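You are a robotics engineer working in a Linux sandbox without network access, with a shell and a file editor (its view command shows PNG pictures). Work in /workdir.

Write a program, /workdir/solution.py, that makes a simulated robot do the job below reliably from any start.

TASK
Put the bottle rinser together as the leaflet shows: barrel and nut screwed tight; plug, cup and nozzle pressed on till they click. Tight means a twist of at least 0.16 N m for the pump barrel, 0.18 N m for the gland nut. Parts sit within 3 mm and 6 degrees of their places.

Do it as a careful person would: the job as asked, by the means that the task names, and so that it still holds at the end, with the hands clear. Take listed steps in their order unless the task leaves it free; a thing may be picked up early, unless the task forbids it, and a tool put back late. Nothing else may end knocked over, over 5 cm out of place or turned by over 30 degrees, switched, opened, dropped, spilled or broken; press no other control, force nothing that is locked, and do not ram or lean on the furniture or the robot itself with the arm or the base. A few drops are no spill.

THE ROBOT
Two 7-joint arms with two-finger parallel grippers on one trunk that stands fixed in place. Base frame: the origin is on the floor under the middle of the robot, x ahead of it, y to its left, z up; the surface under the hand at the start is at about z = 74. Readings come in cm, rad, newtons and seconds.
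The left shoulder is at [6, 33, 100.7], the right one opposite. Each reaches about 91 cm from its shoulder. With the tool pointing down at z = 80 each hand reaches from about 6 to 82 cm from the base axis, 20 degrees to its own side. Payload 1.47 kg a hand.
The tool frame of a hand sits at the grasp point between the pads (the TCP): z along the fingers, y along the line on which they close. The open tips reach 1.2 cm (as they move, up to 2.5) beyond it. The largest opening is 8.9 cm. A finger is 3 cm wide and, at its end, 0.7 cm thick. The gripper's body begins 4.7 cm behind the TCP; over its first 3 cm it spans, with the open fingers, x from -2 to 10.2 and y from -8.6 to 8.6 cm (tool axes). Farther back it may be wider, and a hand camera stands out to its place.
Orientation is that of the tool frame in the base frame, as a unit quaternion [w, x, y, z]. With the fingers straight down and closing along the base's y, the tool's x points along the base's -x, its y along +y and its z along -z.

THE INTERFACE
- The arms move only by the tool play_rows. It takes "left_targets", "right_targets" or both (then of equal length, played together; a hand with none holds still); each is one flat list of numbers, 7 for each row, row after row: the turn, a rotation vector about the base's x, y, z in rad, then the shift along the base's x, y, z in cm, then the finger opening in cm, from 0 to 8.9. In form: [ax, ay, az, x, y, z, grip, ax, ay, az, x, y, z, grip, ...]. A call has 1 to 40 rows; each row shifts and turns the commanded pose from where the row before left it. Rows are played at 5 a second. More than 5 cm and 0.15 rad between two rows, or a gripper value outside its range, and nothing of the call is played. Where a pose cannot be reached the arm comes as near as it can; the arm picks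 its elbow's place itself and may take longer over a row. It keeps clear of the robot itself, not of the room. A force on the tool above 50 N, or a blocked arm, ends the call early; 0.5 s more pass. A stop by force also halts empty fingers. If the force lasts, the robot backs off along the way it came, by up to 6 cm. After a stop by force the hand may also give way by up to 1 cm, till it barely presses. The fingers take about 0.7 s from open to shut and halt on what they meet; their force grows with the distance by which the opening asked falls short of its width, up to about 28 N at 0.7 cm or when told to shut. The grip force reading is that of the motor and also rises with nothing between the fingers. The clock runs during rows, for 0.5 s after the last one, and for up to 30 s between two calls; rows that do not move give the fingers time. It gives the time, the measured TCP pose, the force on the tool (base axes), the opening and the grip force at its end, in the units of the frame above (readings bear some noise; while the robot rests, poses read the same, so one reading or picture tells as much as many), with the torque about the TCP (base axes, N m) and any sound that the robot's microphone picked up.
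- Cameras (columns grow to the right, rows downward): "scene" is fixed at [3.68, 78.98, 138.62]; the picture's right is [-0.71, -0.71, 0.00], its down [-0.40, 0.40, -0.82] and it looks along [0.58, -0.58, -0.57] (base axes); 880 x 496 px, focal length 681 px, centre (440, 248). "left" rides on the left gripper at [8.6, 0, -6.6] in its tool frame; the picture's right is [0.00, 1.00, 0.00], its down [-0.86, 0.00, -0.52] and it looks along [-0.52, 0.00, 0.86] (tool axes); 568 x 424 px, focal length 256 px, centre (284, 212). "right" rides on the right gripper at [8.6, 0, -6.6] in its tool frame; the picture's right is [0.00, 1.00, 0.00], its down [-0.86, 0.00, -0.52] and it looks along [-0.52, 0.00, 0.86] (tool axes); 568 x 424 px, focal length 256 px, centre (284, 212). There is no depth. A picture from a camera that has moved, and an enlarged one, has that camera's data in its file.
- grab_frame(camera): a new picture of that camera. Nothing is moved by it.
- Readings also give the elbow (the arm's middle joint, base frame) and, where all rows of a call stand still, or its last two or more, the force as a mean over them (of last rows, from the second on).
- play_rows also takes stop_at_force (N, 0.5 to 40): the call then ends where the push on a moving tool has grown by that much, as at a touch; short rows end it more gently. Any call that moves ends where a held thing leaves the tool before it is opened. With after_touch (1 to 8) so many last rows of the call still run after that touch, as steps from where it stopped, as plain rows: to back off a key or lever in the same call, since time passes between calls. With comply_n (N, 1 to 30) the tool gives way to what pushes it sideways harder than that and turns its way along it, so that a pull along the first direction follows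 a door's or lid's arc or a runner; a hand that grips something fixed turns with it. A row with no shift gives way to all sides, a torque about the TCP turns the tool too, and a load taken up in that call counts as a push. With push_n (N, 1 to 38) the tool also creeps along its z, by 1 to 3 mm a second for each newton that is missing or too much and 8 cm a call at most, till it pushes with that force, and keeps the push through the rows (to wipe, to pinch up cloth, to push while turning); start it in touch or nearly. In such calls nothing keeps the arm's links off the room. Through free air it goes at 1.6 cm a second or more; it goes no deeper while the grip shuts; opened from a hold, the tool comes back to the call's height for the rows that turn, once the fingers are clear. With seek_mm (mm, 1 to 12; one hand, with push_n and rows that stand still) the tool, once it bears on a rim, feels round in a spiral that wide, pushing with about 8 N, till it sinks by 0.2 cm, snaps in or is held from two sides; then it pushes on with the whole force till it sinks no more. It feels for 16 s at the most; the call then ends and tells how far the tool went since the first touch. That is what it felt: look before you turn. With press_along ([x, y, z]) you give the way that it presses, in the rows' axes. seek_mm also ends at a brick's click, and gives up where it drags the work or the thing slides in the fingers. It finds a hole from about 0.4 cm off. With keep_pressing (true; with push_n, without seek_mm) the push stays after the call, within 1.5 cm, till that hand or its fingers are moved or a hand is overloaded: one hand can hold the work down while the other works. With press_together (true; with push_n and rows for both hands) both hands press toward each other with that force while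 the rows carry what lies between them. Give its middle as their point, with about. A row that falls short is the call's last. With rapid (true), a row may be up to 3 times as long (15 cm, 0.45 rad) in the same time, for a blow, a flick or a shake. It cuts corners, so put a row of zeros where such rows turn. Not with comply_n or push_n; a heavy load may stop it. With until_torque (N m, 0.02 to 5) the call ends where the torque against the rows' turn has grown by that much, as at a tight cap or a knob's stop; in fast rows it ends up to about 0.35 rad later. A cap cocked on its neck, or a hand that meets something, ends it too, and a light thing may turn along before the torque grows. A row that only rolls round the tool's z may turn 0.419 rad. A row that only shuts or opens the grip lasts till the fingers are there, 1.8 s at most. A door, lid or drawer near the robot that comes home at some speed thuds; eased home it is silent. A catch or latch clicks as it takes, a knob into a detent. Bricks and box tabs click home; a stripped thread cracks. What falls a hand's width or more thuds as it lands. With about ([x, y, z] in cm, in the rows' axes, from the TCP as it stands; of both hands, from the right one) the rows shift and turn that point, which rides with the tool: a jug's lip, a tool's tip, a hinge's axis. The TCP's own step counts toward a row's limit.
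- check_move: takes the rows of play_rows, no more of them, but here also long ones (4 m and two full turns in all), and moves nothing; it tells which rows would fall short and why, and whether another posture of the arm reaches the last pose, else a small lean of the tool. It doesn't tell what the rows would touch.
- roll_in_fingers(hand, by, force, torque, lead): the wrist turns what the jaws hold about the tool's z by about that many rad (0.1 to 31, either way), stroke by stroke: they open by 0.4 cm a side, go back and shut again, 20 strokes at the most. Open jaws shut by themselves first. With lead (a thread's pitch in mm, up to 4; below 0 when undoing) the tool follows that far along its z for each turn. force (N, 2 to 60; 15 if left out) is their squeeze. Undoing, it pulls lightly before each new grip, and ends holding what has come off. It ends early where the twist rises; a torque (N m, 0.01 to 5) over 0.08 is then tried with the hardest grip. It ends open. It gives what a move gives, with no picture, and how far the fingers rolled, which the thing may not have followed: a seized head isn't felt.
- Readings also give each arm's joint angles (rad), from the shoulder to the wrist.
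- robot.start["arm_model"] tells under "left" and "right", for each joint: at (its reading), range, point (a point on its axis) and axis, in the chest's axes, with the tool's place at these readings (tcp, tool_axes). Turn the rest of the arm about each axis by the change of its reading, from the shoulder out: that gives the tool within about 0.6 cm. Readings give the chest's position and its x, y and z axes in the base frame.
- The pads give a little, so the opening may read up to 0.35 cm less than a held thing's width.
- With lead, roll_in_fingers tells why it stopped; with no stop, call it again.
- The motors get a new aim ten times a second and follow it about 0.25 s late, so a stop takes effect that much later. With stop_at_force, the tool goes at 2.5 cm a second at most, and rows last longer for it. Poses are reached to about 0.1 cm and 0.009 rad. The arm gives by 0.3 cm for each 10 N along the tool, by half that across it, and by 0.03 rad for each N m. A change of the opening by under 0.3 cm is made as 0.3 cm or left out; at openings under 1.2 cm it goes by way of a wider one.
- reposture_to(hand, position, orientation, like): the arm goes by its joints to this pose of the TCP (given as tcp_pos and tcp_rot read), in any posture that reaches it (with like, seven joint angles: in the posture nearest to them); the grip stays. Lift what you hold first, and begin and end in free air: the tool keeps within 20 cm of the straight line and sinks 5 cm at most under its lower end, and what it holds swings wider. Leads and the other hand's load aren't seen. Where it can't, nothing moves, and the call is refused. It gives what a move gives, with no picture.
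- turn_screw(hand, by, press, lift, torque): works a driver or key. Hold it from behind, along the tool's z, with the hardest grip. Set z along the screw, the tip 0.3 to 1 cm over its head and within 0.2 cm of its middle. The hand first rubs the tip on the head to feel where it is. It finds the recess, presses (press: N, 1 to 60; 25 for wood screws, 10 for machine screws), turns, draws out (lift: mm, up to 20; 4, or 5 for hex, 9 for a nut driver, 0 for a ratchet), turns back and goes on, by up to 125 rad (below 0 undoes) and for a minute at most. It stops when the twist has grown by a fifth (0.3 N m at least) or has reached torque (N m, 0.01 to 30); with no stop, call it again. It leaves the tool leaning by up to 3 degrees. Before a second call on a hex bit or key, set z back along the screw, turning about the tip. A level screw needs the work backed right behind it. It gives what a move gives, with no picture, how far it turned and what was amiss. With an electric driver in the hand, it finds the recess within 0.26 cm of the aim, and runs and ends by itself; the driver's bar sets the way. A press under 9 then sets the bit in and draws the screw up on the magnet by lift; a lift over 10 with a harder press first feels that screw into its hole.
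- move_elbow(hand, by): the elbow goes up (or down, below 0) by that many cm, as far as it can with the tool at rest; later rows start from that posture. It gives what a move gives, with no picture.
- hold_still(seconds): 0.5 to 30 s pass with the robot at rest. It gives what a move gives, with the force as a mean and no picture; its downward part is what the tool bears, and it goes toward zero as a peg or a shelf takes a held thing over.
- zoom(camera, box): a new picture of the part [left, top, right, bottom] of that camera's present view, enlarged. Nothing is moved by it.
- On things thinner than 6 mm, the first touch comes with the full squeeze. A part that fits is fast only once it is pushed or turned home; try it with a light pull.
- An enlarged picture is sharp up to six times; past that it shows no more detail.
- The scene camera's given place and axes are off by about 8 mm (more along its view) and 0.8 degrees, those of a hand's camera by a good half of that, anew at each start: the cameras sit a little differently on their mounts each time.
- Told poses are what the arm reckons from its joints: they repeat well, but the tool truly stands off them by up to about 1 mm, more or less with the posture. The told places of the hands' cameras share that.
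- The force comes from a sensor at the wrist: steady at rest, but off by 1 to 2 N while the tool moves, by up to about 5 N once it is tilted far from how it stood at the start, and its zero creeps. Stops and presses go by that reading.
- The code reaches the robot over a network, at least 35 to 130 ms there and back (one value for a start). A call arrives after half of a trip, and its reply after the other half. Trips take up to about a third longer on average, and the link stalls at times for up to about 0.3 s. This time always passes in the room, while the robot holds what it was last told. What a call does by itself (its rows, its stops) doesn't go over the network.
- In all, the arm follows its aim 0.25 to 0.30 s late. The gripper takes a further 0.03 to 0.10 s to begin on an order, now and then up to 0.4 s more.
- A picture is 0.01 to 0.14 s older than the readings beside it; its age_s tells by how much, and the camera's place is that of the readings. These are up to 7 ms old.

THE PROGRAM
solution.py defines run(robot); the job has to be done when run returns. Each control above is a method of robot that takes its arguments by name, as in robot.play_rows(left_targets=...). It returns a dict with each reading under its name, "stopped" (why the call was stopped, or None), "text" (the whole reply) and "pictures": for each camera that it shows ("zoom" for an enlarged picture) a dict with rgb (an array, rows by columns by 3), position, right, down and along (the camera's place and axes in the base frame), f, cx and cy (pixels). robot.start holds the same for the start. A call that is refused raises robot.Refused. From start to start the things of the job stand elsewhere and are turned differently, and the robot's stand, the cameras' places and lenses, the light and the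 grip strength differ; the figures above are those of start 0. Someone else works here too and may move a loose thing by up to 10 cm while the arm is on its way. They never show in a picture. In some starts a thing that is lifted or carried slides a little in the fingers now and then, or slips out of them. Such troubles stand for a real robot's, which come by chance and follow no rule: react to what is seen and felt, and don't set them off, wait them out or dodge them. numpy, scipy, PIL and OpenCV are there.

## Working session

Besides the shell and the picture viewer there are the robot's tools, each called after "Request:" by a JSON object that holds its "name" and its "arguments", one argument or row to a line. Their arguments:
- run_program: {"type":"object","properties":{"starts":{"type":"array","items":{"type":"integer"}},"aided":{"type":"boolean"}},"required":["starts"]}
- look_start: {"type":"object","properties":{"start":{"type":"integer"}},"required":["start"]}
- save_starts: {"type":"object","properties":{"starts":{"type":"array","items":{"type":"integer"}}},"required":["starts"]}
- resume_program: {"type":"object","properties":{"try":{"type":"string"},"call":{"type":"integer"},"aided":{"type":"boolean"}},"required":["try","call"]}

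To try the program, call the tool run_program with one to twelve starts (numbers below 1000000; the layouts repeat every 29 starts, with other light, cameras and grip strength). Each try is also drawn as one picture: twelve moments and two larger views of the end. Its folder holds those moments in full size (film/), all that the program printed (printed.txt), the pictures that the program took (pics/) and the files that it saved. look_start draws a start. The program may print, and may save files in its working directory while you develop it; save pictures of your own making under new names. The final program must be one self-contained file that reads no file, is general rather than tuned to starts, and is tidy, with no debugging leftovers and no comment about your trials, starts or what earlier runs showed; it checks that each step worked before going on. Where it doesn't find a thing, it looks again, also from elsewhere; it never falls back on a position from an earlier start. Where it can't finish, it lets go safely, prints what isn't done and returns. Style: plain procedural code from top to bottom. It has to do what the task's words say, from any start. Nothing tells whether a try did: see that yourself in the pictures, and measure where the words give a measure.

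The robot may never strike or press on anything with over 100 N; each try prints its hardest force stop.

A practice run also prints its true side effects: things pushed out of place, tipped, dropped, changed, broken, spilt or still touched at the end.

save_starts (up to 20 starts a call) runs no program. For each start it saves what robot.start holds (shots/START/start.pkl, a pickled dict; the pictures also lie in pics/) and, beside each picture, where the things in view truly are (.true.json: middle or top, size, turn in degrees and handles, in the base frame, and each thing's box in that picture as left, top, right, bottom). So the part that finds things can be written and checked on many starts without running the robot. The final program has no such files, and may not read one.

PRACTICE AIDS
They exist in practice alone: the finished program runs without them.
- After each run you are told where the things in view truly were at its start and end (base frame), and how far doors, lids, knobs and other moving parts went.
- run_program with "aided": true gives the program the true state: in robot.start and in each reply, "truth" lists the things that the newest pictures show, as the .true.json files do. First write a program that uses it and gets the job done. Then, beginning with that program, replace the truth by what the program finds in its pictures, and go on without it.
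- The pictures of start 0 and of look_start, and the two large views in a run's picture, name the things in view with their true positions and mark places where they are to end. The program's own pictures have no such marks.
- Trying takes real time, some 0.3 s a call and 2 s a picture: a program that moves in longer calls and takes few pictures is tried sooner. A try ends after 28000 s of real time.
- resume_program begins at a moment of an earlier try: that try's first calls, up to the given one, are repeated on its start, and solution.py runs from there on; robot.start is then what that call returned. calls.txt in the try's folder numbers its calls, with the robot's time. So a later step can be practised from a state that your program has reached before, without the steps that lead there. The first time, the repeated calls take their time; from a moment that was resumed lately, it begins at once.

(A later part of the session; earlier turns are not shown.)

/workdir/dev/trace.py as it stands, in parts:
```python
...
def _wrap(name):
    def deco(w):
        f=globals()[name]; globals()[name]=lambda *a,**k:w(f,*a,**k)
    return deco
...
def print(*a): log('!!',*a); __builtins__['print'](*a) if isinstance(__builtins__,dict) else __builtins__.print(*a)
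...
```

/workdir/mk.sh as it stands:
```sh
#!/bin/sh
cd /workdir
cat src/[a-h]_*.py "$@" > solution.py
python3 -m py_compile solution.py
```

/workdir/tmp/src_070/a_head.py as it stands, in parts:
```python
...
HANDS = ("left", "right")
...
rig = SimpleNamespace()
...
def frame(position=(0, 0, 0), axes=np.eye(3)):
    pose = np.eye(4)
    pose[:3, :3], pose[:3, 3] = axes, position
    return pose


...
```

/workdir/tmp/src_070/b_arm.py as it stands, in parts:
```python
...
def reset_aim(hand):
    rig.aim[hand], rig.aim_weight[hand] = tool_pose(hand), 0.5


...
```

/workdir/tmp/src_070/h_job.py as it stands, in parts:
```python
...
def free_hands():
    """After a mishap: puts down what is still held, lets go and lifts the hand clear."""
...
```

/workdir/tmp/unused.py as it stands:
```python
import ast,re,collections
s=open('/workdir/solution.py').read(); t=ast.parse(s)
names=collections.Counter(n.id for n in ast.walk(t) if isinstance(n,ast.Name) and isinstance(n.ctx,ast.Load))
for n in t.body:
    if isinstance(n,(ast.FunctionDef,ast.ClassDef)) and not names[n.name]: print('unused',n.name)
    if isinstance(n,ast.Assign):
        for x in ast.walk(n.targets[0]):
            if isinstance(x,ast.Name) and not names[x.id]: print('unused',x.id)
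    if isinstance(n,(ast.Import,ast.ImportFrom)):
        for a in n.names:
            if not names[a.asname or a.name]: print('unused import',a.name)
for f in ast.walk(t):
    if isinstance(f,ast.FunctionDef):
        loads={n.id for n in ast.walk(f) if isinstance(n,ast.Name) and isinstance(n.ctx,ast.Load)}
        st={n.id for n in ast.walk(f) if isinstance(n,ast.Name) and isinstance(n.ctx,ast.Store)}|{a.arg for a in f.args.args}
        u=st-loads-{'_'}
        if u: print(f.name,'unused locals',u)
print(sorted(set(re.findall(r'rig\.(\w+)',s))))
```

```bash
cd /workdir && cat src/h_job.py
```

```text
# ---------------------------------------------------------------- fitting a part

# What guides each part in, then heights of the part's foot over the table: just above the guide,
# how far it is lowered, below which it has entered, and where it ends up.
SEATS = {"strainer": ("bowl", 1.65, 0.6, 1.02, 0.8), "plug": ("drain", 2.0, 0.9, 1.88, 0.85),
         "seal": ("bowl", 3.9, 3.2, 3.8, 1.35), "barrel": ("bowl", 3.55, 2.5, 3.05, 1.87),
         "ball": ("barrel", 10.0, 9.2, 9.75, 2.9), "spring": ("barrel", 9.7, 6.5, 8.8, 3.15),
         "plunger": ("barrel", 9.7, 7.6, 8.3, 7.68), "bush": ("plunger", 17.5, 8.8, 16.4, 8.76),
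         "nut": ("bush", 10.3, 9.45, 9.65, 8.51), "grid": ("nut", 10.0, 5.2, 5.8, 5.45),
         "cup": ("plunger", 17.5, 12.2, 16.4, 12.45), "nozzle": ("plunger", 17.5, 16.2, 17.33, 16.15)}
# How a part may hang askew in its seat: its foot's shift toward the low side, its height, its tilt.
ASKEW = {"strainer": [(0.33, 1.15, 0.12)], "seal": [(0.11, 2.69, 0.63), (0.11, 2.3, 0)],
         "plunger": [(-0.25, 8.1, 0.55), (-0.05, 7.8, 0.14)]}
SCREWED, LEAD, THREAD = ("barrel", "nut"), 0.3, 0.85
ASIDES = [0.075 * np.sqrt(k) * heading(np.pi + 2.4 * (k - 1))[:2] for k in range(11)]


def fitted_pose(name):
    return shifted(rig.bowl, rig.drain + 0.8 * UP if name == "drain" else rig.fitted[name])


def over_seat(name, height):
    return rig.bowl[:3, 3] + (rig.drain if name == "plug" else 0) + height * UP


def stack_top():
    return max([3.2] + [shift[2] + height_of(name) for name, shift in rig.fitted.items() if name != "bowl"])


def align(hand, goal, point, within=0.03):
    """Brings a point of the tool exactly over its place; a hop each time frees the joints."""
    aim = goal
    for count in range(10):
        go(hand, [shifted(aim, 0.4 * UP), aim][count == 0:], 1.0)
        rest(hand)
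        off = (carry(tool_pose(hand), point) - carry(goal, point)) * [1, 1, 0]
        if np.linalg.norm(off) < within + 0.003 * count:
            break
        aim = shifted(rig.aim[hand], (aim - rig.aim[hand])[:3, 3] - 0.4 * off)


def fitting_pose(hand, name):
    """A good pose of the tool with the held part over its seat."""
    held, options, joints = rig.held[hand][1], [], joints_of(hand)
    yaws = [(0, yaw) for yaw in YAWS]
    if name == "plug":
        azimuth = np.arctan2(rig.drain[1], rig.drain[0])
        yaws = [(3 * abs(off) + 0.4 * flip, azimuth + off + flip * np.pi)
                for off in (0, -0.12, 0.12, -0.24, 0.24) for flip in (0, 1)]
    for price, yaw in yaws:
        tool = upright_over(held, over_seat(name, SEATS[name][1]), pointing_down((0, 0, 0), yaw))
        options.append((price + effort(hand, tool), tool))

    def turning(tool):
        posture = posture_for(hand, tool)
        return None if posture is None else 0.05 * abs(posture[6] - joints[6])

    for tool, in cheapest_first(options, turning):
        return tool
    raise Trouble(f"the {hand} hand can't reach the seat of the {name}")


def see_guide(hand, name):
    """The middle of what guides the held part into its seat."""
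    guide = SEATS[name][0]
    pose, others = fitted_pose(guide), things(guide) + [(name, held_pose(hand))]
    if guide == "bowl":
        return pose[:3, 3]
    view = zoom_on(hand, pose[:3, 3] + UP * (height_of(guide) - 0.3), 1.2 + min(radius_of(guide), 2))
    ahead = unit((pose - view.camera)[:3, 3] * [1, 1, 0])
    starts = [(0, (0.2, 0.1, 0.05, 0.03))] + [(k / 10, (0.05, 0.03)) for k in range(-2, 3)]
    fits = [fit(guide, shifted(pose, off * ahead), [view], reaches, (0.2, 0.2) + (1e-4,) * 4, others=others)
            for off, reaches in starts]
    scores = [agreement(guide, seen, view, others) for seen in fits]
    return np.array([*(fits[np.argmax(scores)] if max(scores) > 0.3 else pose)[:2, 3], TABLE])


def hover(hand, name):
    """Holds the part over the rinser and looks at both."""
    tool = fitting_pose(hand, name)
    for _ in range(3):
        before = rig.bowl
        travel(hand, upright_over(rig.held[hand][1], over_seat(name, stack_top() + 5), tool))
        rest(hand)
        see_held(hand)
        if name != "grid":
            see_bowl(hand)
        if np.linalg.norm(rig.bowl - before) < 1.5:
            break


def has_caught(hand, name):
    """Whether a part that seems to stand too high is on its thread, so that the bowl rises with it."""
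    down = rig.aim[hand]
    go(hand, [shifted(down, UP)], 0.4)
    rest(hand)
    view, others = close_up(hand, "bowl", rig.bowl, 0), things("bowl") + [(name, held_pose(hand))]
    poses = [fit("bowl", shifted(rig.bowl, lift * UP), [view], (0.3, 0.15, 0.07), UPRIGHT, others=others)
             for lift in (0, 1)]
    caught = max(poses, key=lambda pose: agreement("bowl", pose, view, others))[2, 3] > TABLE + 0.5
    if caught:
        lower(hand, down, 0.2)
    return caught


def enter(hand, name, aside):
    """Lowers the held part into its seat, this far aside in the tool's axes; tells if it went in.

    With the seal, the fingers have to stay above the strainer's rim. The plunger may rub in the
    barrel's mouth, and then gets a second push.
    """
    _, entry, bottom, entered, _ = SEATS[name]
    hover(hand, name)
    held = rig.held[hand][1]
    goal = upright_over(held, see_guide(hand, name) + entry * UP, rig.aim[hand])
    goal = shifted(goal, unit(goal[:3, :2].T * [1, 1, 0]).T @ aside)
    if name == "seal":
        bottom = max(bottom, entry + TABLE + 3.35 - carry(goal, hand_points(0.7))[:, 2].min())
    go(hand, [shifted(goal, UP * (rig.aim[hand] - goal)[2, 3])])
    if not move(hand, goal, 0.5, stop_at_force=4)["stopped"]:
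        align(hand, goal, held[:3, 3])
        down = shifted(rig.aim[hand], UP * (bottom - entry))
        move(hand, down, 0.25 if entry - bottom < 3 else 0.4, stop_at_force=3)
        if name == "plunger" and (tool_pose(hand) - down)[2, 3] > 0.5:
            move(hand, down, 0.25, stop_at_force=4)
    rest(hand)
    return held_pose(hand)[2, 3] < TABLE + entered or name in SCREWED and has_caught(hand, name)


def put_on(name, pressed=False):
    """Fetches the part and gets it into its seat; gives the hand, which still holds it."""
    hand, presses = fetch(name), 0
    for aside in ASIDES[:{"cup": 3, "nut": 4 + 3 * rig.mishaps}.get(name)]:
        if enter(hand, name, aside):
            presses += 1
            if not pressed or press(hand, name) or name == "cup" or presses > 2:
                return hand
    raise Trouble(f"the {name} won't go in")


def count_as_fitted(name):
    height = SEATS[name][4] + (THREAD if name in SCREWED else 0)
    rig.fitted[name] = over_seat(name, height) - rig.bowl[:3, 3]


def leave(hand):
    """Lets go of a part that is in its seat."""
    name = rig.held[hand][0]
    count_as_fitted(name)
    release(hand, 2.7 if name == "plug" else openings_for(name)[0], 2)


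def unfit(name, why, seen=None):
    """Counts the part as loose again, so that it is looked for and fitted anew."""
    rig.loose[name] = fitted_pose(name) if seen is None else rig.bowl @ seen
    del rig.fitted[name]
    raise Trouble(why)


def inspect(name, guesses):
    """Looks at a fitted part from two sides; gives its pose against the bowl, if it is there."""
    hand, tools = two_looks(name, shifted(rig.bowl, guesses[0][:3, 3]), 14 + 1.4 * size_of(name))
    views, of_bowl = [], []
    for tool in tools:
        look_from(hand, tool)
        of_bowl.append(see_bowl(hand))
        views.append(close_up(hand, name, shifted(rig.bowl, guesses[0][:3, 3]), 1.5))
    bowl = fit("bowl", rig.bowl, of_bowl, (0.1, 0.05), UPRIGHT, others=things("bowl"))
    rig.bowl, others = frame([*bowl[:2, 3], TABLE]), things(name)
    reaches, slack = (0.25, 0.12, 0.06, 0.04), (0.3, 0.3, 0.4, 0.1, 0.1, 1e-4)
    poses = [fit(name, bowl @ guess, views, reaches, slack, others=others) for guess in guesses]
    upright = fit(name, bowl @ guesses[0], views, reaches[:3], slack[:3] + (1e-4,) * 3, others=others)
    poses += [fit(name, start, views, reaches[2:], slack, others=others)
              for start in (upright, bowl @ guesses[0])]
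    scores = [np.mean([agreement(name, pose, view, others) for view in views]) for pose in poses]
    return inverse(bowl) @ poses[np.argmax(scores)] if max(scores) > 0.3 else None


def seat_guesses(name, *heights):
    return [frame(over_seat(name, height) - rig.bowl[:3, 3]) for height in (SEATS[name][4], *heights)]


def askew_guesses(name):
    return [frame(height * UP + shift * way, tipped(np.cos(tilt) * UP + way))
            for way in CIRCLE[::1 if name == "plunger" else 3] for shift, height, tilt in ASKEW.get(name, ())]


def is_seated(name, pose):
    """Whether a pose against the bowl is the part's seat; if so, it is noted."""
    if pose is None:
        return False
    off = pose[:3, 3] - seat_guesses(name)[0][:3, 3]
    leeway = 0.45 if name in rig.clicked else 0.24
    if np.linalg.norm(off[:2]) > leeway or abs(off[2]) > 0.22 or tilt_of(pose) > 0.075:
        return False
    rig.fitted[name] = pose[:3, 3]
    return True


def is_over_seat(name, pose):
    """Whether the part was seen nearly upright in its place, if perhaps too high."""
    return (pose is not None and tilt_of(pose) < 0.2
            and np.linalg.norm((pose - seat_guesses(name)[0])[:2, 3]) < 0.35)


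def point_fingers(opening, tips, yaws):
    """Brings the working hand's finger tips just over a place; gives the hand and its pose there."""
    hand = rig.working or "right"
    for yaw in yaws:
        tool = pointing_down(tips + UP * tip_reach(opening), yaw)
        if posture_for(hand, tool) is not None:
            travel(hand, shifted(tool, UP * 1.5), opening)
            align(hand, rig.aim[hand], [0, 0, 2.5], 0.06)
            return hand, tool
    raise Trouble(f"the {hand} hand can't reach into the bowl")


def lay_in(name):
    """A part that only has to be laid or slid in; a bush that jams is eased down by its flange."""
    if name not in rig.fitted:
        leave(put_on(name))
    for count in range(3):
        pose = inspect(name, seat_guesses(name, SEATS[name][4] + 0.55) + askew_guesses(name))
        if is_seated(name, pose):
            return
        if name != "bush" or count == 2 or not is_over_seat(name, pose):
            break
        hand, tool = point_fingers(2.2, carry(rig.bowl @ pose, 0.86 * UP), YAWS[::6] - np.pi / 2)
        move(hand, shifted(tool, UP * (SEATS[name][4] - pose[2, 3])), 0.3, stop_at_force=8)
    unfit(name, f"the {name} doesn't sit right", pose)


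def lay_in_seal(name):
    """The seal is dropped over the boss; if it hangs askew, its high side is brushed down.

    Once it is all round the boss, the barrel takes it down the rest of the way. The fingers
    work close to the strainer here, so that is checked once more.
    """
    if name not in rig.fitted:
        leave(put_on(name))
    for count in range(4):
        pose = inspect(name, seat_guesses(name) + askew_guesses(name))
        if pose is None or np.linalg.norm(pose[:2, 3]) > 0.8:
            break
        if is_seated(name, pose) or count == 3 or points_of(name, pose)[:, 2].max() < 3.3:
            return lay_in("strainer")
        high = -unit(pose[:3, 2] * [1, 1, 0])
        azimuth = np.arctan2(high[1], high[0])
        hand, tool = point_fingers(0, over_seat(name, 3.33) - 2 * high, (azimuth, azimuth + np.pi))
        move(hand, tool, 0.5, stop_at_force=3)
        move(hand, shifted(tool, 1.8 * high), 0.3, stop_at_force=3)
    unfit(name, "the seal is not round the boss", pose)


def look_down_barrel():
    hand = rig.working or "right"
    away = rig.bowl[:3, 3] - shoulder_of(hand)
    tool = pointing_down((0, 0, 0), np.arctan2(away[1], away[0]) + np.pi / 2 * SIDE[hand])
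    look_from(hand, shifted(tool, fitted_pose("barrel")[:3, 3] + 21 * UP - (tool @ rig.mount[hand])[:3, 3]))
    return zoom_on(hand, over_seat("barrel", 8), 1.8)


def drop_in(name):
    """The ball and the spring vanish in the barrel, so they are looked for down its bore."""
    if name not in rig.fitted:
        leave(put_on(name))
    view = look_down_barrel()
    if not shows_in_bore(view, name):
        unfit(name, f"the {name} is not in the barrel")


def shows_in_bore(view, name):
    """The ball shows as a grey disc on the red boss, the spring as a bright ring high up."""
    picture, signs = log_colours(view, 1.5), []

    def colours(radii, height):
        points = fitted_pose("barrel")[:3, 3] + off + np.array(radii)[:, None, None] * CIRCLE
        points[..., 2] = TABLE + height
        return sample(picture, project(view, points))

    for off in np.r_[[0 * UP], 0.1 * CIRCLE[::4], 0.2 * CIRCLE[::2]]:
        if name == "ball":
            redness = [np.median(colours(radii, 3.4) @ [1, -1, 0]) for radii in ((0.3, 0.5), (0.8, 0.9))]
            signs.append((redness[1] - redness[0]) / 0.25)
        else:
            light = colours(np.arange(0.85, 1.2, 0.015), 7.55)[..., 1]
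            darkest = np.maximum(np.minimum.accumulate(light), np.minimum.accumulate(light[::-1])[::-1])
            signs.append(np.median((light - darkest).max(axis=0)) / 0.6)
    return max(signs) > 1


# ---------------------------------------------------------------- pressing and screwing

def downward(hand):
    """The way to press; it leans a little, as the arm gives under the load."""
    return (-UP - 0.2 * unit((rig.bowl[:3, 3] - shoulder_of(hand)) * [1, 1, 0])).tolist()


def press(hand, name):
    """Pushes down harder and harder and then eases off; tells whether the part clicked."""
    idle, clicks = rest(hand)[2], rig.clicks
    for force in (12, 17, 22, 27):
        if rig.clicks == clicks:
            play(hand, still_rows(hand, 5), push_n=force, press_along=downward(hand))
    if rig.clicks > clicks:
        rig.clicked.add(name)
    for _ in range(12):
        load = rest(hand)[2] - idle
        if load < 2.5:
            break
        move(hand, shifted(rig.aim[hand], UP * max(0.03 * load, 0.3)))
    return name in rig.clicked


def press_on(name):
    """A part that has to click; if it didn't in the grip, the finger tips press on its top."""
    if name not in rig.fitted:
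        leave(put_on(name, pressed=True))
    for _ in range(3):
        pose = inspect(name, seat_guesses(name, SEATS[name][4] + 0.65))
        if name in rig.clicked and is_seated(name, pose):
            return
        if not is_over_seat(name, pose):
            break
        rig.fitted[name] = pose[:3, 3]
        azimuth = np.arctan2(rig.drain[1], rig.drain[0])
        hand, tool = point_fingers(4.4 if name == "cup" else 0,
                                   carry(rig.bowl @ pose, height_of(name) * UP), (azimuth, azimuth + np.pi))
        move(hand, shifted(tool, -0.4 * UP), 0.3, stop_at_force=3)
        if not press(hand, name) and is_seated(name, pose):
            rig.clicked.add(name)
    if name in rig.clicked:
        raise Trouble(f"the {name} clicked but isn't seen in its seat")
    unfit(name, f"the {name} did not click in", pose)


def orbit(hand, name, angle, lead=0.0):
    """Rows that take the tool round a fitted part's axis, sinking by the lead at each turn."""
    count, axis = int(abs(angle) / 0.135) + 1, fitted_pose(name)
    return rows_through(hand, [axis @ frame(UP * lead * a / (2 * np.pi), turn(UP * a)) @ inverse(axis)
                               @ rig.aim[hand] for a in angle * np.arange(1, count + 1) / count], 3)


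def twist_on(hand, name):
    force = rest(hand)
    lever = (tool_pose(hand) - fitted_pose(name))[:3, 3] / 100
    return rig.reading[hand + "_torque"][2] + np.cross(lever, force)[2]


def tighten(hand, name):
    """Twists the part home while pressing down, so that the table holds the bowl.

    Gives the twist that was reached.
    """
    twists = [twist_on(hand, name)]
    set_grip(hand, 0)
    play(hand, still_rows(hand, 3), push_n=11, press_along=downward(hand))
    for push in [11] * 5 + [13] * 3 + [15] * 2:
        angle = 0.13 if twists[-1] - twists[0] < 0.08 else 0.04
        play(hand, orbit(hand, name, -angle) + still_rows(hand, 1), push_n=push, press_along=downward(hand))
        twists.append(twist_on(hand, name))
        if twists[-1] - twists[0] > 0.27:
            break
    set_grip(hand, openings_for(name)[0])
    return max(twists) - max(twists[0], twist_on(hand, name))


def turning_pose(hand, name):
    """The tool's pose at the start of a stroke; round the nut it leans, to miss the plunger."""
    held = hold_of(name, -0.32, 0.75, -0.9, 0.45) if name == "nut" else fitting_holds(name)[0][1]
    away = fitted_pose(name)[:3, 3] - shoulder_of(hand)
    yaw = np.arctan2(away[1], away[0]) - np.pi + 2
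    return fitted_pose(name) @ frame(axes=turn(UP * yaw)) @ inverse(held)


def see_screwed(hand, name):
    """Measures how high a part stands on its thread."""
    see_bowl(hand)
    pose, others = fitted_pose(name), things(name)
    view = close_up(hand, name, pose)
    poses = [fit(name, shifted(pose, UP * off), [view], (0.2, 0.1, 0.05), (0.1, 0.1, 0.4, 0.02, 0.02, 1e-4),
                 others=others) for off in (0, 0.4, -0.4)]
    scores = [agreement(name, pose, view, others) for pose in poses]
    if max(scores) < 0.3 or tilt_of(poses[np.argmax(scores)]) > 0.1:
        if rig.fitted[name][2] > SEATS[name][4] + 0.65:
            unfit(name, f"the {name} is not on its thread")
        raise Trouble(f"the {name} isn't seen on its thread")
    rig.fitted[name] = middle_of(name, poses[np.argmax(scores)]) - UP * height_of(name) / 2 - rig.bowl[:3, 3]


def screw_on(name):
    """Runs the part down its thread stroke by stroke, and tightens it."""
    wide, seat = openings_for(name)[0], SEATS[name][4]
    if name not in rig.fitted:
        hand = put_on(name)
        if name == "barrel":
            rig.fitted[name] = (held_pose(hand) - rig.bowl)[:3, 3]
            play(hand, orbit(hand, name, -1.0, LEAD), until_torque=0.08)
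        leave(hand)
    hand, stalls = rig.working or "right", 0
    tool = turning_pose(hand, name)
    travel(hand, shifted(tool, UP * (stack_top() + 1 - rig.fitted[name][2])), wide)
    rest(hand)
    see_screwed(hand, name)
    for _ in range(16):
        tool = turning_pose(hand, name)
        if move(hand, tool, 0.5, stop_at_force=5)["stopped"]:
            raise Trouble(f"the fingers met something on their way round the {name}")
        align(hand, tool, carry(inverse(tool), middle_of(name, fitted_pose(name))), 0.05)
        if rig.fitted[name][2] < seat + (0.06, 0.22, 0.3, 0.4)[min(stalls, 3)]:
            twist = tighten(hand, name)
            if twist > 0.22:
                return see_screwed(hand, name)
            stalls *= twist > 0.1
        else:
            set_grip(hand, 0)
            stopped = play(hand, orbit(hand, name, -4, LEAD), until_torque=0.08)["stopped"]
            stalls = stalls + 1 if stopped else 0
            set_grip(hand, wide)
        turned = turn_vector(tool[:3, :3] @ rig.aim[hand][:3, :3].T)[2]
        play(hand, orbit(hand, name, (turned + 1) % (2 * np.pi) - 1))
        rest(hand)
        see_screwed(hand, name)
    raise Trouble(f"the {name} won't tighten")


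# ---------------------------------------------------------------- the job

def begin(robot):
    start = robot.start
    rig.robot, rig.reading = robot, dict(start)
    rig.chest = frame(start["chest position"], np.array(start["chest axes"]).T)
    rig.arms = {hand: {key: np.array(value, float) for key, value in start["arm_model"][hand].items()}
                for hand in HANDS}
    rig.mount, rig.focal, rig.picture_size, rig.aim, rig.aim_weight = {}, {}, {}, {}, {}
    for hand in HANDS:
        picture = start["pictures"][hand]
        camera = camera_pose(picture)
        rig.mount[hand] = inverse(frame(start[hand + "_tcp_pos"], camera[:3, :3] @ CAMERA_AXES.T)) @ camera
        rig.focal[hand], rig.picture_size[hand] = picture["f"], np.array(picture["rgb"].shape[1::-1])
        reset_aim(hand)
    rig.grip, rig.held, rig.working = dict.fromkeys(HANDS, OPEN), dict.fromkeys(HANDS), None
    rig.loose, rig.fitted, rig.clicked, rig.clicks, rig.surveys = {}, {}, set(), 0, 0
    rig.ground = np.full(MAP_SHAPE, TABLE, np.float32)
    rig.chance, rig.leeway = np.random.default_rng(0), LEEWAY


def get_ready():
    """Looks over the table, calibrates both hand cameras on the bowl and finds everything."""
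    for hand in HANDS:
        reposture(hand, parking_pose(hand), posture_for(hand, parking_pose(hand)))
    views = survey()
    find_furniture(views)
    rig.loose["bowl"] = find_bowl(views)
    for hand in ("right", "left"):
        rig.loose["bowl"] = calibrate(hand, rig.loose["bowl"], 4)
        remount(hand, rig.mount[hand], views)
    find_furniture(views)
    find_parts(views)


def find_drain(views):
    places = [shifted(rig.bowl, 5.39 * heading(angle) + 0.8 * UP) for angle in np.arange(0, 6.28, 0.09)]
    others = [("bowl", rig.bowl)]
    scores = [sum(agreement("drain", fit("drain", place, [view], (0.15,), SETTLED), view, others)
                  for view in views[:2]) for place in places]
    drain = fit("drain", places[np.argmax(scores)], views, (0.2, 0.1, 0.05), SETTLED, others=others)
    if max(agreement("drain", drain, view, others) for view in views) < 0.35:
        raise Trouble("the drain is not seen in the bowl")
    rig.drain = (drain - rig.bowl)[:3, 3] * [1, 1, 0]


def set_up_bowl(name):
    """Brings the bowl to a free place where both hands can work all round it."""
    if name not in rig.fitted:
        hand = fetch(name)
        spots = np.array([(x, y, TABLE) for x in (35, 36, 37, 38) for y in range(-8, 11)])
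        room = room_round(spots, name) - 0.1 * np.abs(spots - [37, 1, TABLE]).sum(axis=1)
        put_down(hand, upright_over(rig.held[hand][1], spots[room.argmax()], rig.aim[hand]))
        rig.bowl, rig.fitted[name] = frame([*rig.loose.pop(name)[:2, 3], TABLE]), np.zeros(3)
    for hand in (rig.working, *(other for other in HANDS if other != rig.working)):
        rig.bowl = frame([*calibrate(hand, rig.bowl, 6)[:2, 3], TABLE])
    hand, tools = two_looks(name, rig.bowl, 24)
    views = []
    for tool in tools:
        look_from(hand, tool)
        views.append(see_bowl(hand))
    find_drain(views)


STEPS = (("bowl", set_up_bowl), ("strainer", lay_in), ("plug", press_on), ("seal", lay_in_seal),
         ("barrel", screw_on), ("ball", drop_in), ("spring", drop_in), ("plunger", lay_in),
         ("bush", lay_in), ("nut", screw_on), ("grid", lay_in), ("cup", press_on), ("nozzle", press_on))


def note_fall(hand):
    """Notes where a part that has left the fingers is to be looked for: in its seat, or below them."""
    name, pose = rig.held[hand][0], held_pose(hand)
    rig.held[hand] = None
    if name != "bowl" and np.linalg.norm((pose[:3, 3] - over_seat(name, 0))[:2]) < 2.5:
        count_as_fitted(name)
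    else:
        rig.loose[name] = shifted(pose, UP * (floor_under(pose[:3, 3]) - lowest_of(name, pose)))


def is_carrying(hand):
    return rig.held[hand] and opening_of(hand) > rig.grip[hand] + 0.2


def set_aside(hand):
    """Puts the held part on a free spot; if none is reached, lowers it where it is."""
    name, held = rig.held[hand]
    now = np.arctan2(rig.aim[hand][2, 0], -rig.aim[hand][2, 2])
    places = chain(*(places_for(name, hand, held, lean) for lean in (pitch_of(held), now)))
    for place in islice(places, 0, 5, 4):
        try:
            put_down(hand, place)
        except (Trouble, rig.robot.Refused):
            rest(hand, 1)
            reset_aim(hand)
        if not is_carrying(hand):
            return
    lower(hand, shifted(rig.aim[hand], UP * (TABLE - lowest_of(name, held_pose(hand)))), 0)


def free_hands():
    """After a mishap: puts down what is still held, lets go and lifts the hand clear."""
    hand = rig.working
    if hand is None:
        return
    rest(hand, 1)
    reset_aim(hand)
    if is_carrying(hand):
        set_aside(hand)
    if rig.held[hand]:
        note_fall(hand)
    if rig.grip[hand] < opening_of(hand) - 0.15:
        set_grip(hand, opening_of(hand) + 1)
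    for _ in range(2):
        move(hand, shifted(rig.aim[hand], UP * max(TABLE + 12 - rig.aim[hand][2, 3], 0)), 2)


def persist(step, *arguments):
    """Tries a step again after each mishap; tells whether it was done in the end."""
    for mishaps in range(10):
        rig.mishaps = mishaps
        try:
            step(*arguments)
            return True
        except (Trouble, rig.robot.Refused) as trouble:
            print(trouble)
            free_hands()
            if isinstance(trouble, Lost):
                break
    return False


def run(robot):
    begin(robot)
    left = list(STEPS)
    if persist(get_ready):
        while left and persist(left[0][1], left[0][0]):
            del left[0]
    if rig.working:
        persist(park, rig.working)
    undone = [name for name, step in STEPS if (name, step) in left or name not in rig.fitted]
    print("Not fitted: " + ", ".join(undone) if undone else "The rinser is together.")
```

```bash
cd /workdir && nproc; for r in $(ls runs | cut -d_ -f1 | sort -u | tail -16); do n=$(ls -d runs/${r}_* | wc -l); python3 - "$r" "$n" <<'E'
import sys,glob,os,time
r,n=sys.argv[1:]
out=[]
for d in sorted(glob.glob(f'runs/{r}_*')):
    fs=[f for f in glob.glob(d+'/**',recursive=True) if os.path.isfile(f)]
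    ts=[os.path.getmtime(f) for f in fs]
    calls=sum(1 for _ in open(d+'/calls.txt')) if os.path.exists(d+'/calls.txt') else 0
    out.append((min(ts),max(ts),calls))
a=min(o[0] for o in out); b=max(o[1] for o in out)
print(r,n,time.strftime('%d %H:%M',time.gmtime(a)),time.strftime('%H:%M',time.gmtime(b)),f'{(b-a)/60:.0f} min',[f'{(o[1]-o[0])/60:.0f}/{o[2]}' for o in out])
E
done; cat src/g_handle.py | sed -n 130,374p
```

```text
2
055 10 01 00:00 01:40 29969380 min ['29969371/847', '29969372/858', '29969373/879', '29969376/990', '29969375/994', '29969374/928', '29969380/1081', '29969374/890', '29969375/1010', '29969376/988']
056 10 01 00:00 02:30 29969431 min ['29969407/630', '29969427/980', '29969425/930', '29969424/933', '29969431/1096', '29969421/860', '29969421/901', '29969426/986', '29969423/920', '29969422/919']
057 1 01 00:00 02:56 29969457 min ['29969457/513']
058 1 01 00:00 03:20 29969480 min ['29969480/546']
059 1 01 00:00 03:31 29969492 min ['29969492/505']
060 10 01 00:00 04:23 29969544 min ['29969535/919', '29969538/990', '29969513/489', '29969536/938', '29969538/945', '29969537/989', '29969544/1111', '29969535/912', '29969533/851', '29969540/945']
061 1 01 00:00 04:39 29969559 min ['29969559/265']
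062 1 01 00:00 04:50 29969571 min ['29969571/262']
063 1 01 00:00 04:55 29969576 min ['29969576/322']
064 1 01 00:00 04:56 29969577 min ['29969577/261']
065 1 01 00:00 04:59 29969579 min ['29969579/269']
066 1 01 00:00 05:04 29969584 min ['29969584/327']
067 10 01 00:00 05:55 29969636 min ['29969626/855', '29969622/906', '29969628/934', '29969634/1033', '29969626/882', '29969627/880', '29969625/911', '29969636/1156', '29969627/855', '29969628/919']
068 2 01 00:00 06:46 29969687 min ['29969687/827', '29969683/723']
069 10 01 00:00 07:47 29969748 min ['29969739/839', '29969743/969', '29969748/969', '29969742/923', '29969746/1068', '29969744/967', '29969743/997', '29969745/1089', '29969747/977', '29969733/806']
070 12 01 00:00 09:12 29969833 min ['29969833/1124', '29969819/877', '29969824/960', '29969820/914', '29969824/897', '29969821/915', '29969820/879', '29969825/968', '29969826/935', '29969779/228', '29969820/888', '29969831/1092']
def laying_leans(name, held, tilt):
    """The tool's leans at which it can set the part down with this tilt."""
    leans = [(pitch_of(held) + sign * tilt + np.pi) % (2 * np.pi) - np.pi for sign in (-1, 1)]
    tools = {lean: pointing_down((0, 0, 0), 0, lean) for lean in leans if abs(lean) < MOST_LEAN}
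    return [lean for lean, tool in tools.items() if stays_up(name, tool @ held, tool)]


def plan_laying(name, pose):
    """A grasp of the part and a pose that lays it down so that it can be stood up next.

    A part that stands on its head is at least tilted so far that it settles on its side. The
    bush rocks on its flange, so it is tilted farther if that can be done.
    """
    tilt = tilt_of(pose)
    pitches = [sign * tilt + lean for sign in (-1, 1) for lean in (0, 0.3, -0.3, 0.6, -0.6, 0.95, -0.95)]
    for lying in [tilt] if 0.8 < tilt < 1.9 else (1.2, np.pi / 2, 1.9, 2.2)[name != "bush":]:
        holds = [hold for hold in spare_holds(name, pitches) if laying_leans(name, hold[1], lying)]
        for hand, held, tool in islice(grasps_of(name, pose, holds), 30):
            for lean in laying_leans(name, held, lying):
                for place in islice(places_for(name, hand, held, lean), 0, 24, 3):
                    if tilt > 1.9 or plan_standing(name, place @ held):
                        return hand, held, tool, place
    return None


def held_pose(hand):
    return tool_pose(hand) @ rig.held[hand][1]


def is_gripped(hand, name):
    """Whether the fingers stand as far apart as they do on this part; the cup gives a little."""
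    expected = GRIPS[name][0] - (0.35 if name == "cup" else 0.1)
    return abs(opening_of(hand) - expected) < (0.2 if name == "spring" else 0.4)


def refit_held(hand):
    """Refits the pose of the part between the pads to a new picture; tells whether it is seen.

    One picture says little about distance, so unless the part has clearly slid or swung round,
    it is moved only across the line of sight.
    """
    name, held = rig.held[hand]
    view = close_up(hand, name, shifted(held_pose(hand), -0.3 * UP), 1)
    pose, gripped = view.tool @ held, carry(view.tool, [0, 0, tip_reach(GRIPS[name][0]) - 0.4])
    sight, across = unit(gripped - view.camera[:3, 3]), view.tool[:3, 1]
    basis = frame(gripped, np.c_[np.cross(across, sight), across, sight])

    def refitted(start, swing=1e-4):
        slack = (0.1, 0.05, 0.3 if name == "seal" else 1e-4, 1e-4, swing, 1e-4)
        return start if name == "spring" else fit(name, start, [view], (0.1, 0.05, 0.03), slack, basis)

    options = [(0, refitted(pose))]
    if name == "seal":
        options += [(0, refitted(shifted(pose, 0.15 * k * basis[:3, 0]))) for k in (-3, -2, -1, 1, 2)]
    for slide in np.arange(-0.55, GRIPS[name][2] + 0.9, 0.17) if name != "seal" else ():
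        slid = fit(name, shifted(pose, -slide * UP), [view], (0.1, 0.05, 0.03), SLIDING)
        if abs(slid[2, 3] - pose[2, 3]) > 0.15:
            options.append((0.04, refitted(slid)))
    for swing in (0, 0.15, -0.15) if name not in ("spring", "seal") else ():
        start = basis @ frame(axes=turn([0, swing, 0])) @ inverse(basis) @ pose
        swung = refitted(start, 0.1)
        angle = np.linalg.norm(difference(swung, pose)[:3])
        if angle > 0.02:
            options.append((0.06 + 0.4 * angle, swung))
        for slide in (0, 0.4) if name != "plug" else ():
            both = fit(name, shifted(start, -slide * UP), [view], (0.3, 0.15, 0.07, 0.04, 0.03),
                       (0.5, 0.1, 0.5, 1e-4, 0.2, 1e-4), basis)
            options.append((0.08 if np.linalg.norm(difference(both, pose)[:3]) > 0.055 else 0.3, both))
    score, pose = max(((agreement(name, option, view) - doubt, option) for doubt, option in options),
                      key=lambda option: option[0])
    if score > 0.25:
        rig.held[hand] = name, inverse(view.tool) @ pose
    return score > 0.25 or name == "spring"


def is_held(hand):
    """Whether the part is between the pads as it should be."""
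    name = rig.held[hand][0]
    return is_gripped(hand, name) and (name in ("bowl", "ball", "cup") or refit_held(hand))


def see_held(hand):
    if not is_held(hand):
        raise Trouble(f"the {rig.held[hand][0]} is not held as it should be")


def take(name, hand, held, tool, views):
    """Grips a loose part and lifts it a little."""
    pose, (wide, shut) = rig.loose[name], openings_for(name)
    top = points_of(name, pose)[:, 2].max()
    back = approach_of(tool) * np.clip(top + 2 - carry(tool, hand_points(round(shut, 1)))[:, 2].min(), 2, 7)
    travel(hand, shifted(tool, back), min(wide + 2, OPEN))
    rest(hand)
    if name not in ("spring", "ball"):
        view, others = close_up(hand, name, pose), things(name)
        again = fit(name, pose, views + [view], (0.12, 0.06), SETTLED if tilt_of(pose) < 0.02 else FREE,
                    others=others)
        if agreement(name, again, view, others) < 0.35:
            across = (0.15, 0.15) + (1e-4,) * 4
            again = fit(name, again, [view], (0.2, 0.1, 0.05), across, view.camera, others)
        if agreement(name, again, view, others) > 0.19:
            tool, pose = again @ inverse(pose) @ tool, again
        elif rig.mishaps % 4 < 3:
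            raise Trouble(f"the {name} is no longer where it was")
    rig.grip[hand] = wide
    go(hand, [shifted(tool, back)] * 3)
    move(hand, tool, 1.0, stop_at_force=6)
    rest(hand)
    if np.linalg.norm((tool_pose(hand) - tool)[:3, 3]) > 0.45:
        raise Trouble(f"the fingers met something on their way to the {name}")
    truly = inverse(tool_pose(hand)) @ pose
    set_grip(hand, SQUEEZED_TO.get(name, 0))
    if not is_gripped(hand, name):
        raise Trouble(f"the fingers did not close on the {name}")
    rig.held[hand] = name, shifted(truly, (held - truly)[:3] @ [0, 0, GRIPS[name][1], 1] * [0, 1, 0])
    del rig.loose[name]
    go(hand, [shifted(rig.aim[hand], 2.5 * approach_of(tool))], 0.7)
    rest(hand)
    see_held(hand)


def release(hand, opening, lift):
    """Lets the part go, first only loosely so that the pads still guide it, and draws back."""
    name = rig.held[hand][0]
    rig.held[hand] = None
    if name != "seal":
        set_grip(hand, max(GRIPS[name][0], opening_of(hand)) + 0.4)
    set_grip(hand, max(opening, opening_of(hand) + 0.4))
    go(hand, [shifted(rig.aim[hand], lift * approach_of(rig.aim[hand]))], 1.5)


def lower(hand, goal, beyond):
    """Goes down to the goal and a little beyond it, till the tool touches something."""
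    if not move(hand, shifted(goal, 0.7 * UP), 0.5, stop_at_force=3)["stopped"]:
        move(hand, shifted(goal, -beyond * UP), 0.2, stop_at_force=2.5)
    rest(hand)


def put_down(hand, place):
    """Sets the held part on the table from about this pose of the tool."""
    name = rig.held[hand][0]
    travel(hand, shifted(place, 2.5 * UP))
    rest(hand)
    beyond = 0.3 if is_held(hand) else 1.2
    held = rig.held[hand][1]
    if tilt_of(place @ held) < 0.3:
        place = upright_over(held, (place @ held)[:3, 3], place)
    lower(hand, shifted(place, UP * (TABLE - lowest_of(name, place @ held))), beyond)
    rig.loose[name] = shifted(held_pose(hand), UP * (TABLE - lowest_of(name, held_pose(hand))))
    release(hand, openings_for(name)[0] + (0.6 if name != "seal" else 0), 3)


def upright_over(held, target, like):
    """The tool pose nearest to the given one that holds the part upright with its foot there."""
    tool = frame(axes=tipped((like @ held)[:3, 2]).T @ like[:3, :3])
    return shifted(tool, target - (tool @ held)[:3, 3])


def shift_seal(pose):
    """Takes the seal round its outside, too lightly to squash it, and sets it down a little aside."""
    points, middle = obstacles("seal"), middle_of("seal", pose)
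    start = np.array([*middle[:2], lowest_of("seal", pose)])
    spots = start + 4.5 * CIRCLE
    floors = floor_under(spots[:, None] + np.r_[2.2 * CIRCLE, CIRCLE])
    room = np.linalg.norm(spots[:, None, :2] - points[:, :2], axis=2).min(axis=1, initial=6)
    best = np.argmax(room - 5 * np.ptp(floors, axis=1) - abs(floors.max(axis=1) - start[2]))
    end = np.array([*spots[best, :2], floors[best].max()])
    tools = [pointing_down(start + UP * (tip_reach(3.5) + 0.05), yaw) for yaw in YAWS]
    options = [(effort(hand, tool), hand, tool) for hand in HANDS for tool in tools]
    for hand, tool in cheapest_first(options, lambda hand, tool: tightness(hand, tool, (4.6, 3.5), points)):
        travel(hand, shifted(tool, 2.5 * UP), 4.6)
        lower(hand, tool, 0)
        set_grip(hand, 3.42)
        over = shifted(tool, UP * (max(end[2] - start[2], 0) + 1.1))
        play(hand, rows_through(hand, [over, shifted(over, (end - start) * [1, 1, 0])], 0.8))
        lower(hand, shifted(rig.aim[hand], UP * (end[2] - start[2] + tool[2, 3] - rig.aim[hand][2, 3])), -0.1)
        set_grip(hand, 4.6)
        rig.loose["seal"] = frame([*rig.aim[hand][:2, 3], end[2]])
        rise(hand, rig.aim[hand][2, 3] + 3)
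        return True
    return False


def lift_out(name, pose):
    """Takes a part that lies hemmed in by its two ends, and lays it on a free spot."""
    length, points = height_of(name), obstacles(name)
    openings, azimuth = (min(length + 1, OPEN), length), np.arctan2(pose[1, 2], pose[0, 2])
    middle = [*middle_of(name, pose)[:2], lowest_of(name, pose) + 0.3 + tip_reach(length)]
    tools = [pointing_down(middle, azimuth + side * np.pi / 2) @ frame([aside, 0, 0])
             for side in (-1, 1) for aside in (0, 0.6, -0.6, 1.1, -1.1)]
    options = [(effort(hand, tool) + np.linalg.norm(tool[:3, 3] - middle), hand, tool)
               for hand in HANDS for tool in tools if abs(pose[2, 2]) < 0.6 and length < OPEN]
    for hand, tool in cheapest_first(options, lambda hand, tool: tightness(hand, tool, openings, points)):
        for place in places_for(name, hand, inverse(tool) @ pose, 0):
            travel(hand, shifted(tool, 7 * UP), openings[0])
            lower(hand, tool, 0)
            set_grip(hand, length - 0.5)
            rig.held[hand] = name, inverse(tool) @ rig.loose.pop(name)
            put_down(hand, place)
            return True
    return False


def move_part(name, views):
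    """Gets a loose part to a better place or pose; tells whether the fingers could get at it."""
    pose = rig.loose[name]
    if name == "seal":
        return shift_seal(pose)
    plan = plan_standing(name, pose) or plan_laying(name, pose)
    if plan is None:
        return lift_out(name, pose)
    take(name, *plan[:3], views)
    put_down(plan[0], plan[3])
    return True


def make_room(name):
    """Moves the nearest neighbour of a hemmed-in part away; tells whether one could be moved."""
    middle = middle_of(name, rig.loose[name])
    gaps = {other: np.linalg.norm(points_of(other, rig.loose[other]) - middle, axis=1).min()
            for other in neighbours_of(name, rig.loose[name])}
    return any(move_part(other, seek(other)) for other in sorted(gaps, key=gaps.get))


def move_narrowly(name, views):
    """A last resort for a hemmed-in part: the fingers open barely wider than it is."""
    rig.leeway = 0.4
    try:
        return move_part(name, views)
    finally:
        rig.leeway = LEEWAY


def fetch(name):
    """Gets the part into a hand, ready to be fitted; stands it up or frees it first if it has to."""
    if rig.mishaps in (2, 4, 7) and name in rig.loose:
        doubt(name)
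    for _ in range(6):
        views = seek(name)
        for hand, held, tool in grasps_of(name, rig.loose[name], fitting_holds(name)):
            take(name, hand, held, tool, views)
            return hand
        if not (move_part(name, views) or make_room(name) or move_narrowly(name, views)):
            raise Trouble(f"the fingers can't get at the {name}")
    raise Trouble(f"the {name} won't come to lie as it should")
```

```bash
cd /workdir && cp tmp/res.py tmp/res_inject.py && cat > tmp/res.py <<'E'

RESUME=('070_start153','bowl'); UNTIL='bowl'
_ONCE=[]
@_wrap('persist')
def _(f,step,*a):
    if not _ONCE:
        _ONCE.append(1)
        rig.reading=dict(rig.robot.start)
        for h in HANDS: reset_aim(h)
        rig.working='left'; rig.grip['left']=0
        rig.loose['bowl']=frame([54.72,8.65,74.0])
        free_hands()
    return f(step,*a)
E
./mk.sh dev/tools.py dev/trace.py tmp/res.py; sed -n 1,144p src/b_arm.py | grep -n "def call" -A25
```

```text
4:def call(control, **arguments):
5-    reply = getattr(rig.robot, control)(**arguments)
6-    rig.reading.update(reply)
7-    rig.clicks += "snap" in reply["text"]
8-    return reply
9-
10-
11-def tool_pose(hand):
12-    w, x, y, z = rig.reading[hand + "_tcp_rot"]
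13-    return frame(rig.reading[hand + "_tcp_pos"], Rotation.from_quat([x, y, z, w]).as_matrix())
14-
15-
16-def opening_of(hand):
17-    return rig.reading[hand + "_finger_gap"]
18-
19-
20-def joints_of(hand):
21-    return np.array(rig.reading[hand + "_joint angles"])
22-
23-
24-def shoulder_of(hand):
25-    return carry(rig.chest, rig.arms[hand]["point"][0])
26-
27-
28-def arm_pose(hand, joints):
29-    """The tool's pose, and a point on and the direction of each joint's axis."""
```

Request:
{"name": "resume_program", "arguments": {
  "try": "070_start153",
  "call": 78
}}

```text
start 153: the program ran to its end; ended at 249 s after 80 calls; force stops 0; side effects: none; picture: runs/071_start153/film.png
truly, at the start (base frame, cm): rinser bowl middle [69.0, 19.4, 77.0], turned 86.0 degrees; strainer ring middle [43.5, 51.3, 75.2], turned 67.0 degrees; seal ring middle [48.7, 43.3, 74.9], turned 100.0 degrees; valve ball middle [50.7, -10.4, 75.7], turned -87.0 degrees; spring middle [47.2, 6.2, 75.0], turned 94.0 degrees; plunger middle [73.5, -4.0, 79.7], turned 90.0 degrees; guide bush middle [53.0, -19.0, 75.1], turned -19.0 degrees; drip grid middle [64.1, 42.6, 76.2], turned 87.0 degrees; drain plug middle [59.3, 6.7, 76.2], turned -4.0 degrees; pump barrel middle [68.9, 4.8, 78.7], turned 11.0 degrees; gland nut middle [57.5, 1.0, 75.8], turned -21.0 degrees; bottle cup middle [66.5, -14.2, 76.8], turned -57.0 degrees; spray nozzle middle [64.9, -4.6, 76.3], turned -6.0 degrees; pump board middle [63.5, -4.0, 75.2], turned -90.0 degrees; grid board middle [64.0, 46.5, 74.8], turned -90.0 degrees
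truly, at the end (base frame, cm): rinser bowl middle [34.9, -5.9, 77.0], turned 78.0 degrees; strainer ring middle [43.5, 51.3, 75.2], turned 67.0 degrees; seal ring middle [48.7, 43.3, 74.9], turned 100.0 degrees; valve ball middle [50.7, -10.4, 75.7], turned -87.0 degrees; spring middle [47.2, 6.2, 75.0], turned 94.0 degrees; plunger middle [73.5, -4.0, 79.7], turned 90.0 degrees; guide bush middle [53.0, -19.0, 75.1], turned -19.0 degrees; drip grid middle [64.1, 42.6, 76.2], turned 87.0 degrees; drain plug middle [60.0, 6.2, 75.9], turned -63.0 degrees; pump barrel middle [68.9, 4.8, 78.7], turned 11.0 degrees; gland nut middle [57.4, 0.8, 75.8], turned -17.0 degrees; bottle cup middle [66.5, -14.2, 76.8], turned -57.0 degrees; spray nozzle middle [64.9, -4.6, 76.3], turned -6.0 degrees; pump board middle [63.5, -4.0, 75.2], turned -90.0 degrees; grid board middle [64.0, 46.5, 74.8], turned -90.0 degrees
```

```bash
cd /workdir && ./mk.sh && cmp solution.py tmp/cand_071.py && python3 tmp/unused.py; awk 'length>110' solution.py | wc -l; cat runs/071_start153/log.txt; cat runs/071_start153/printed.txt; grep -n "open(\|pickle\|import " solution.py
```

```text
unused run
['aim', 'aim_weight', 'arms', 'boards', 'bowl', 'chance', 'chest', 'clicked', 'clicks', 'drain', 'fitted', 'focal', 'grip', 'ground', 'guesses', 'held', 'leaflet', 'leeway', 'loose', 'mishaps', 'mount', 'picture_size', 'reading', 'robot', 'surveys', 'working']
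0
[127s #63] == set_up_bowl bowl cpu 1
[142s #75]   look bowl [58.66 9.29 75.53] t12.8 scores [0.53]
[142s #75]   take bowl left pitch -0.00 lean 13 roll 0 clear 0.60 [0.00 0.00 4.10]
[157s #85]     held bowl gap 2.2 27.7 moved [0.00 0.00 0.00] 0.0deg agree []
[166s #89]     held bowl gap 2.2 27.8 moved [0.00 0.00 0.00] 0.0deg agree []
[169s #91]        play_rows left {'stop_at_force': 2.5} [34.94 -6.00 78.12] stopped in row 6 (left hand): touch; the commanded pose now lies on the row's line, as far along as the tool got
[174s #95]   put down bowl [34.94 -6.00 74.00] t0.2 low 74.00
[201s #114]   calib left [-0.02 0.12 -0.26 -0.05 -0.05 -0.05] agree [0.76 0.77 0.73 0.73 0.76 0.74]
[201s #114]     bowl [34.95 -6.01 74.01] t0.0
[210s #115]       posture left [1.4 -1.8 -0.7 2.5 -0.9 2.2 -0.8] planned [-0.4 -0.9 0.0 2.6 -0.0 1.4 -2.1] off [-0.00 0.00 -0.00 0.08 -0.19 -0.12]
[213s #116]        reposture_to left {} [28.00 41.97 99.94] 
[240s #134]   calib right [-0.04 -0.05 -0.17 -0.02 -0.07 0.00] agree [0.73 0.77 0.73 0.74 0.72 0.73]
[240s #134]     bowl [34.94 -5.88 74.00] t0.0
[249s #140]   drain [3.02 4.47 0.00] 5.39 [0.73 0.78]
[249s #140] END cpu 4
6:import heapq
7:from functools import cache
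8:from itertools import chain, islice, permutations
9:from types import SimpleNamespace
11:import cv2
12:import numpy as np
13:from scipy.spatial.transform import Rotation
```

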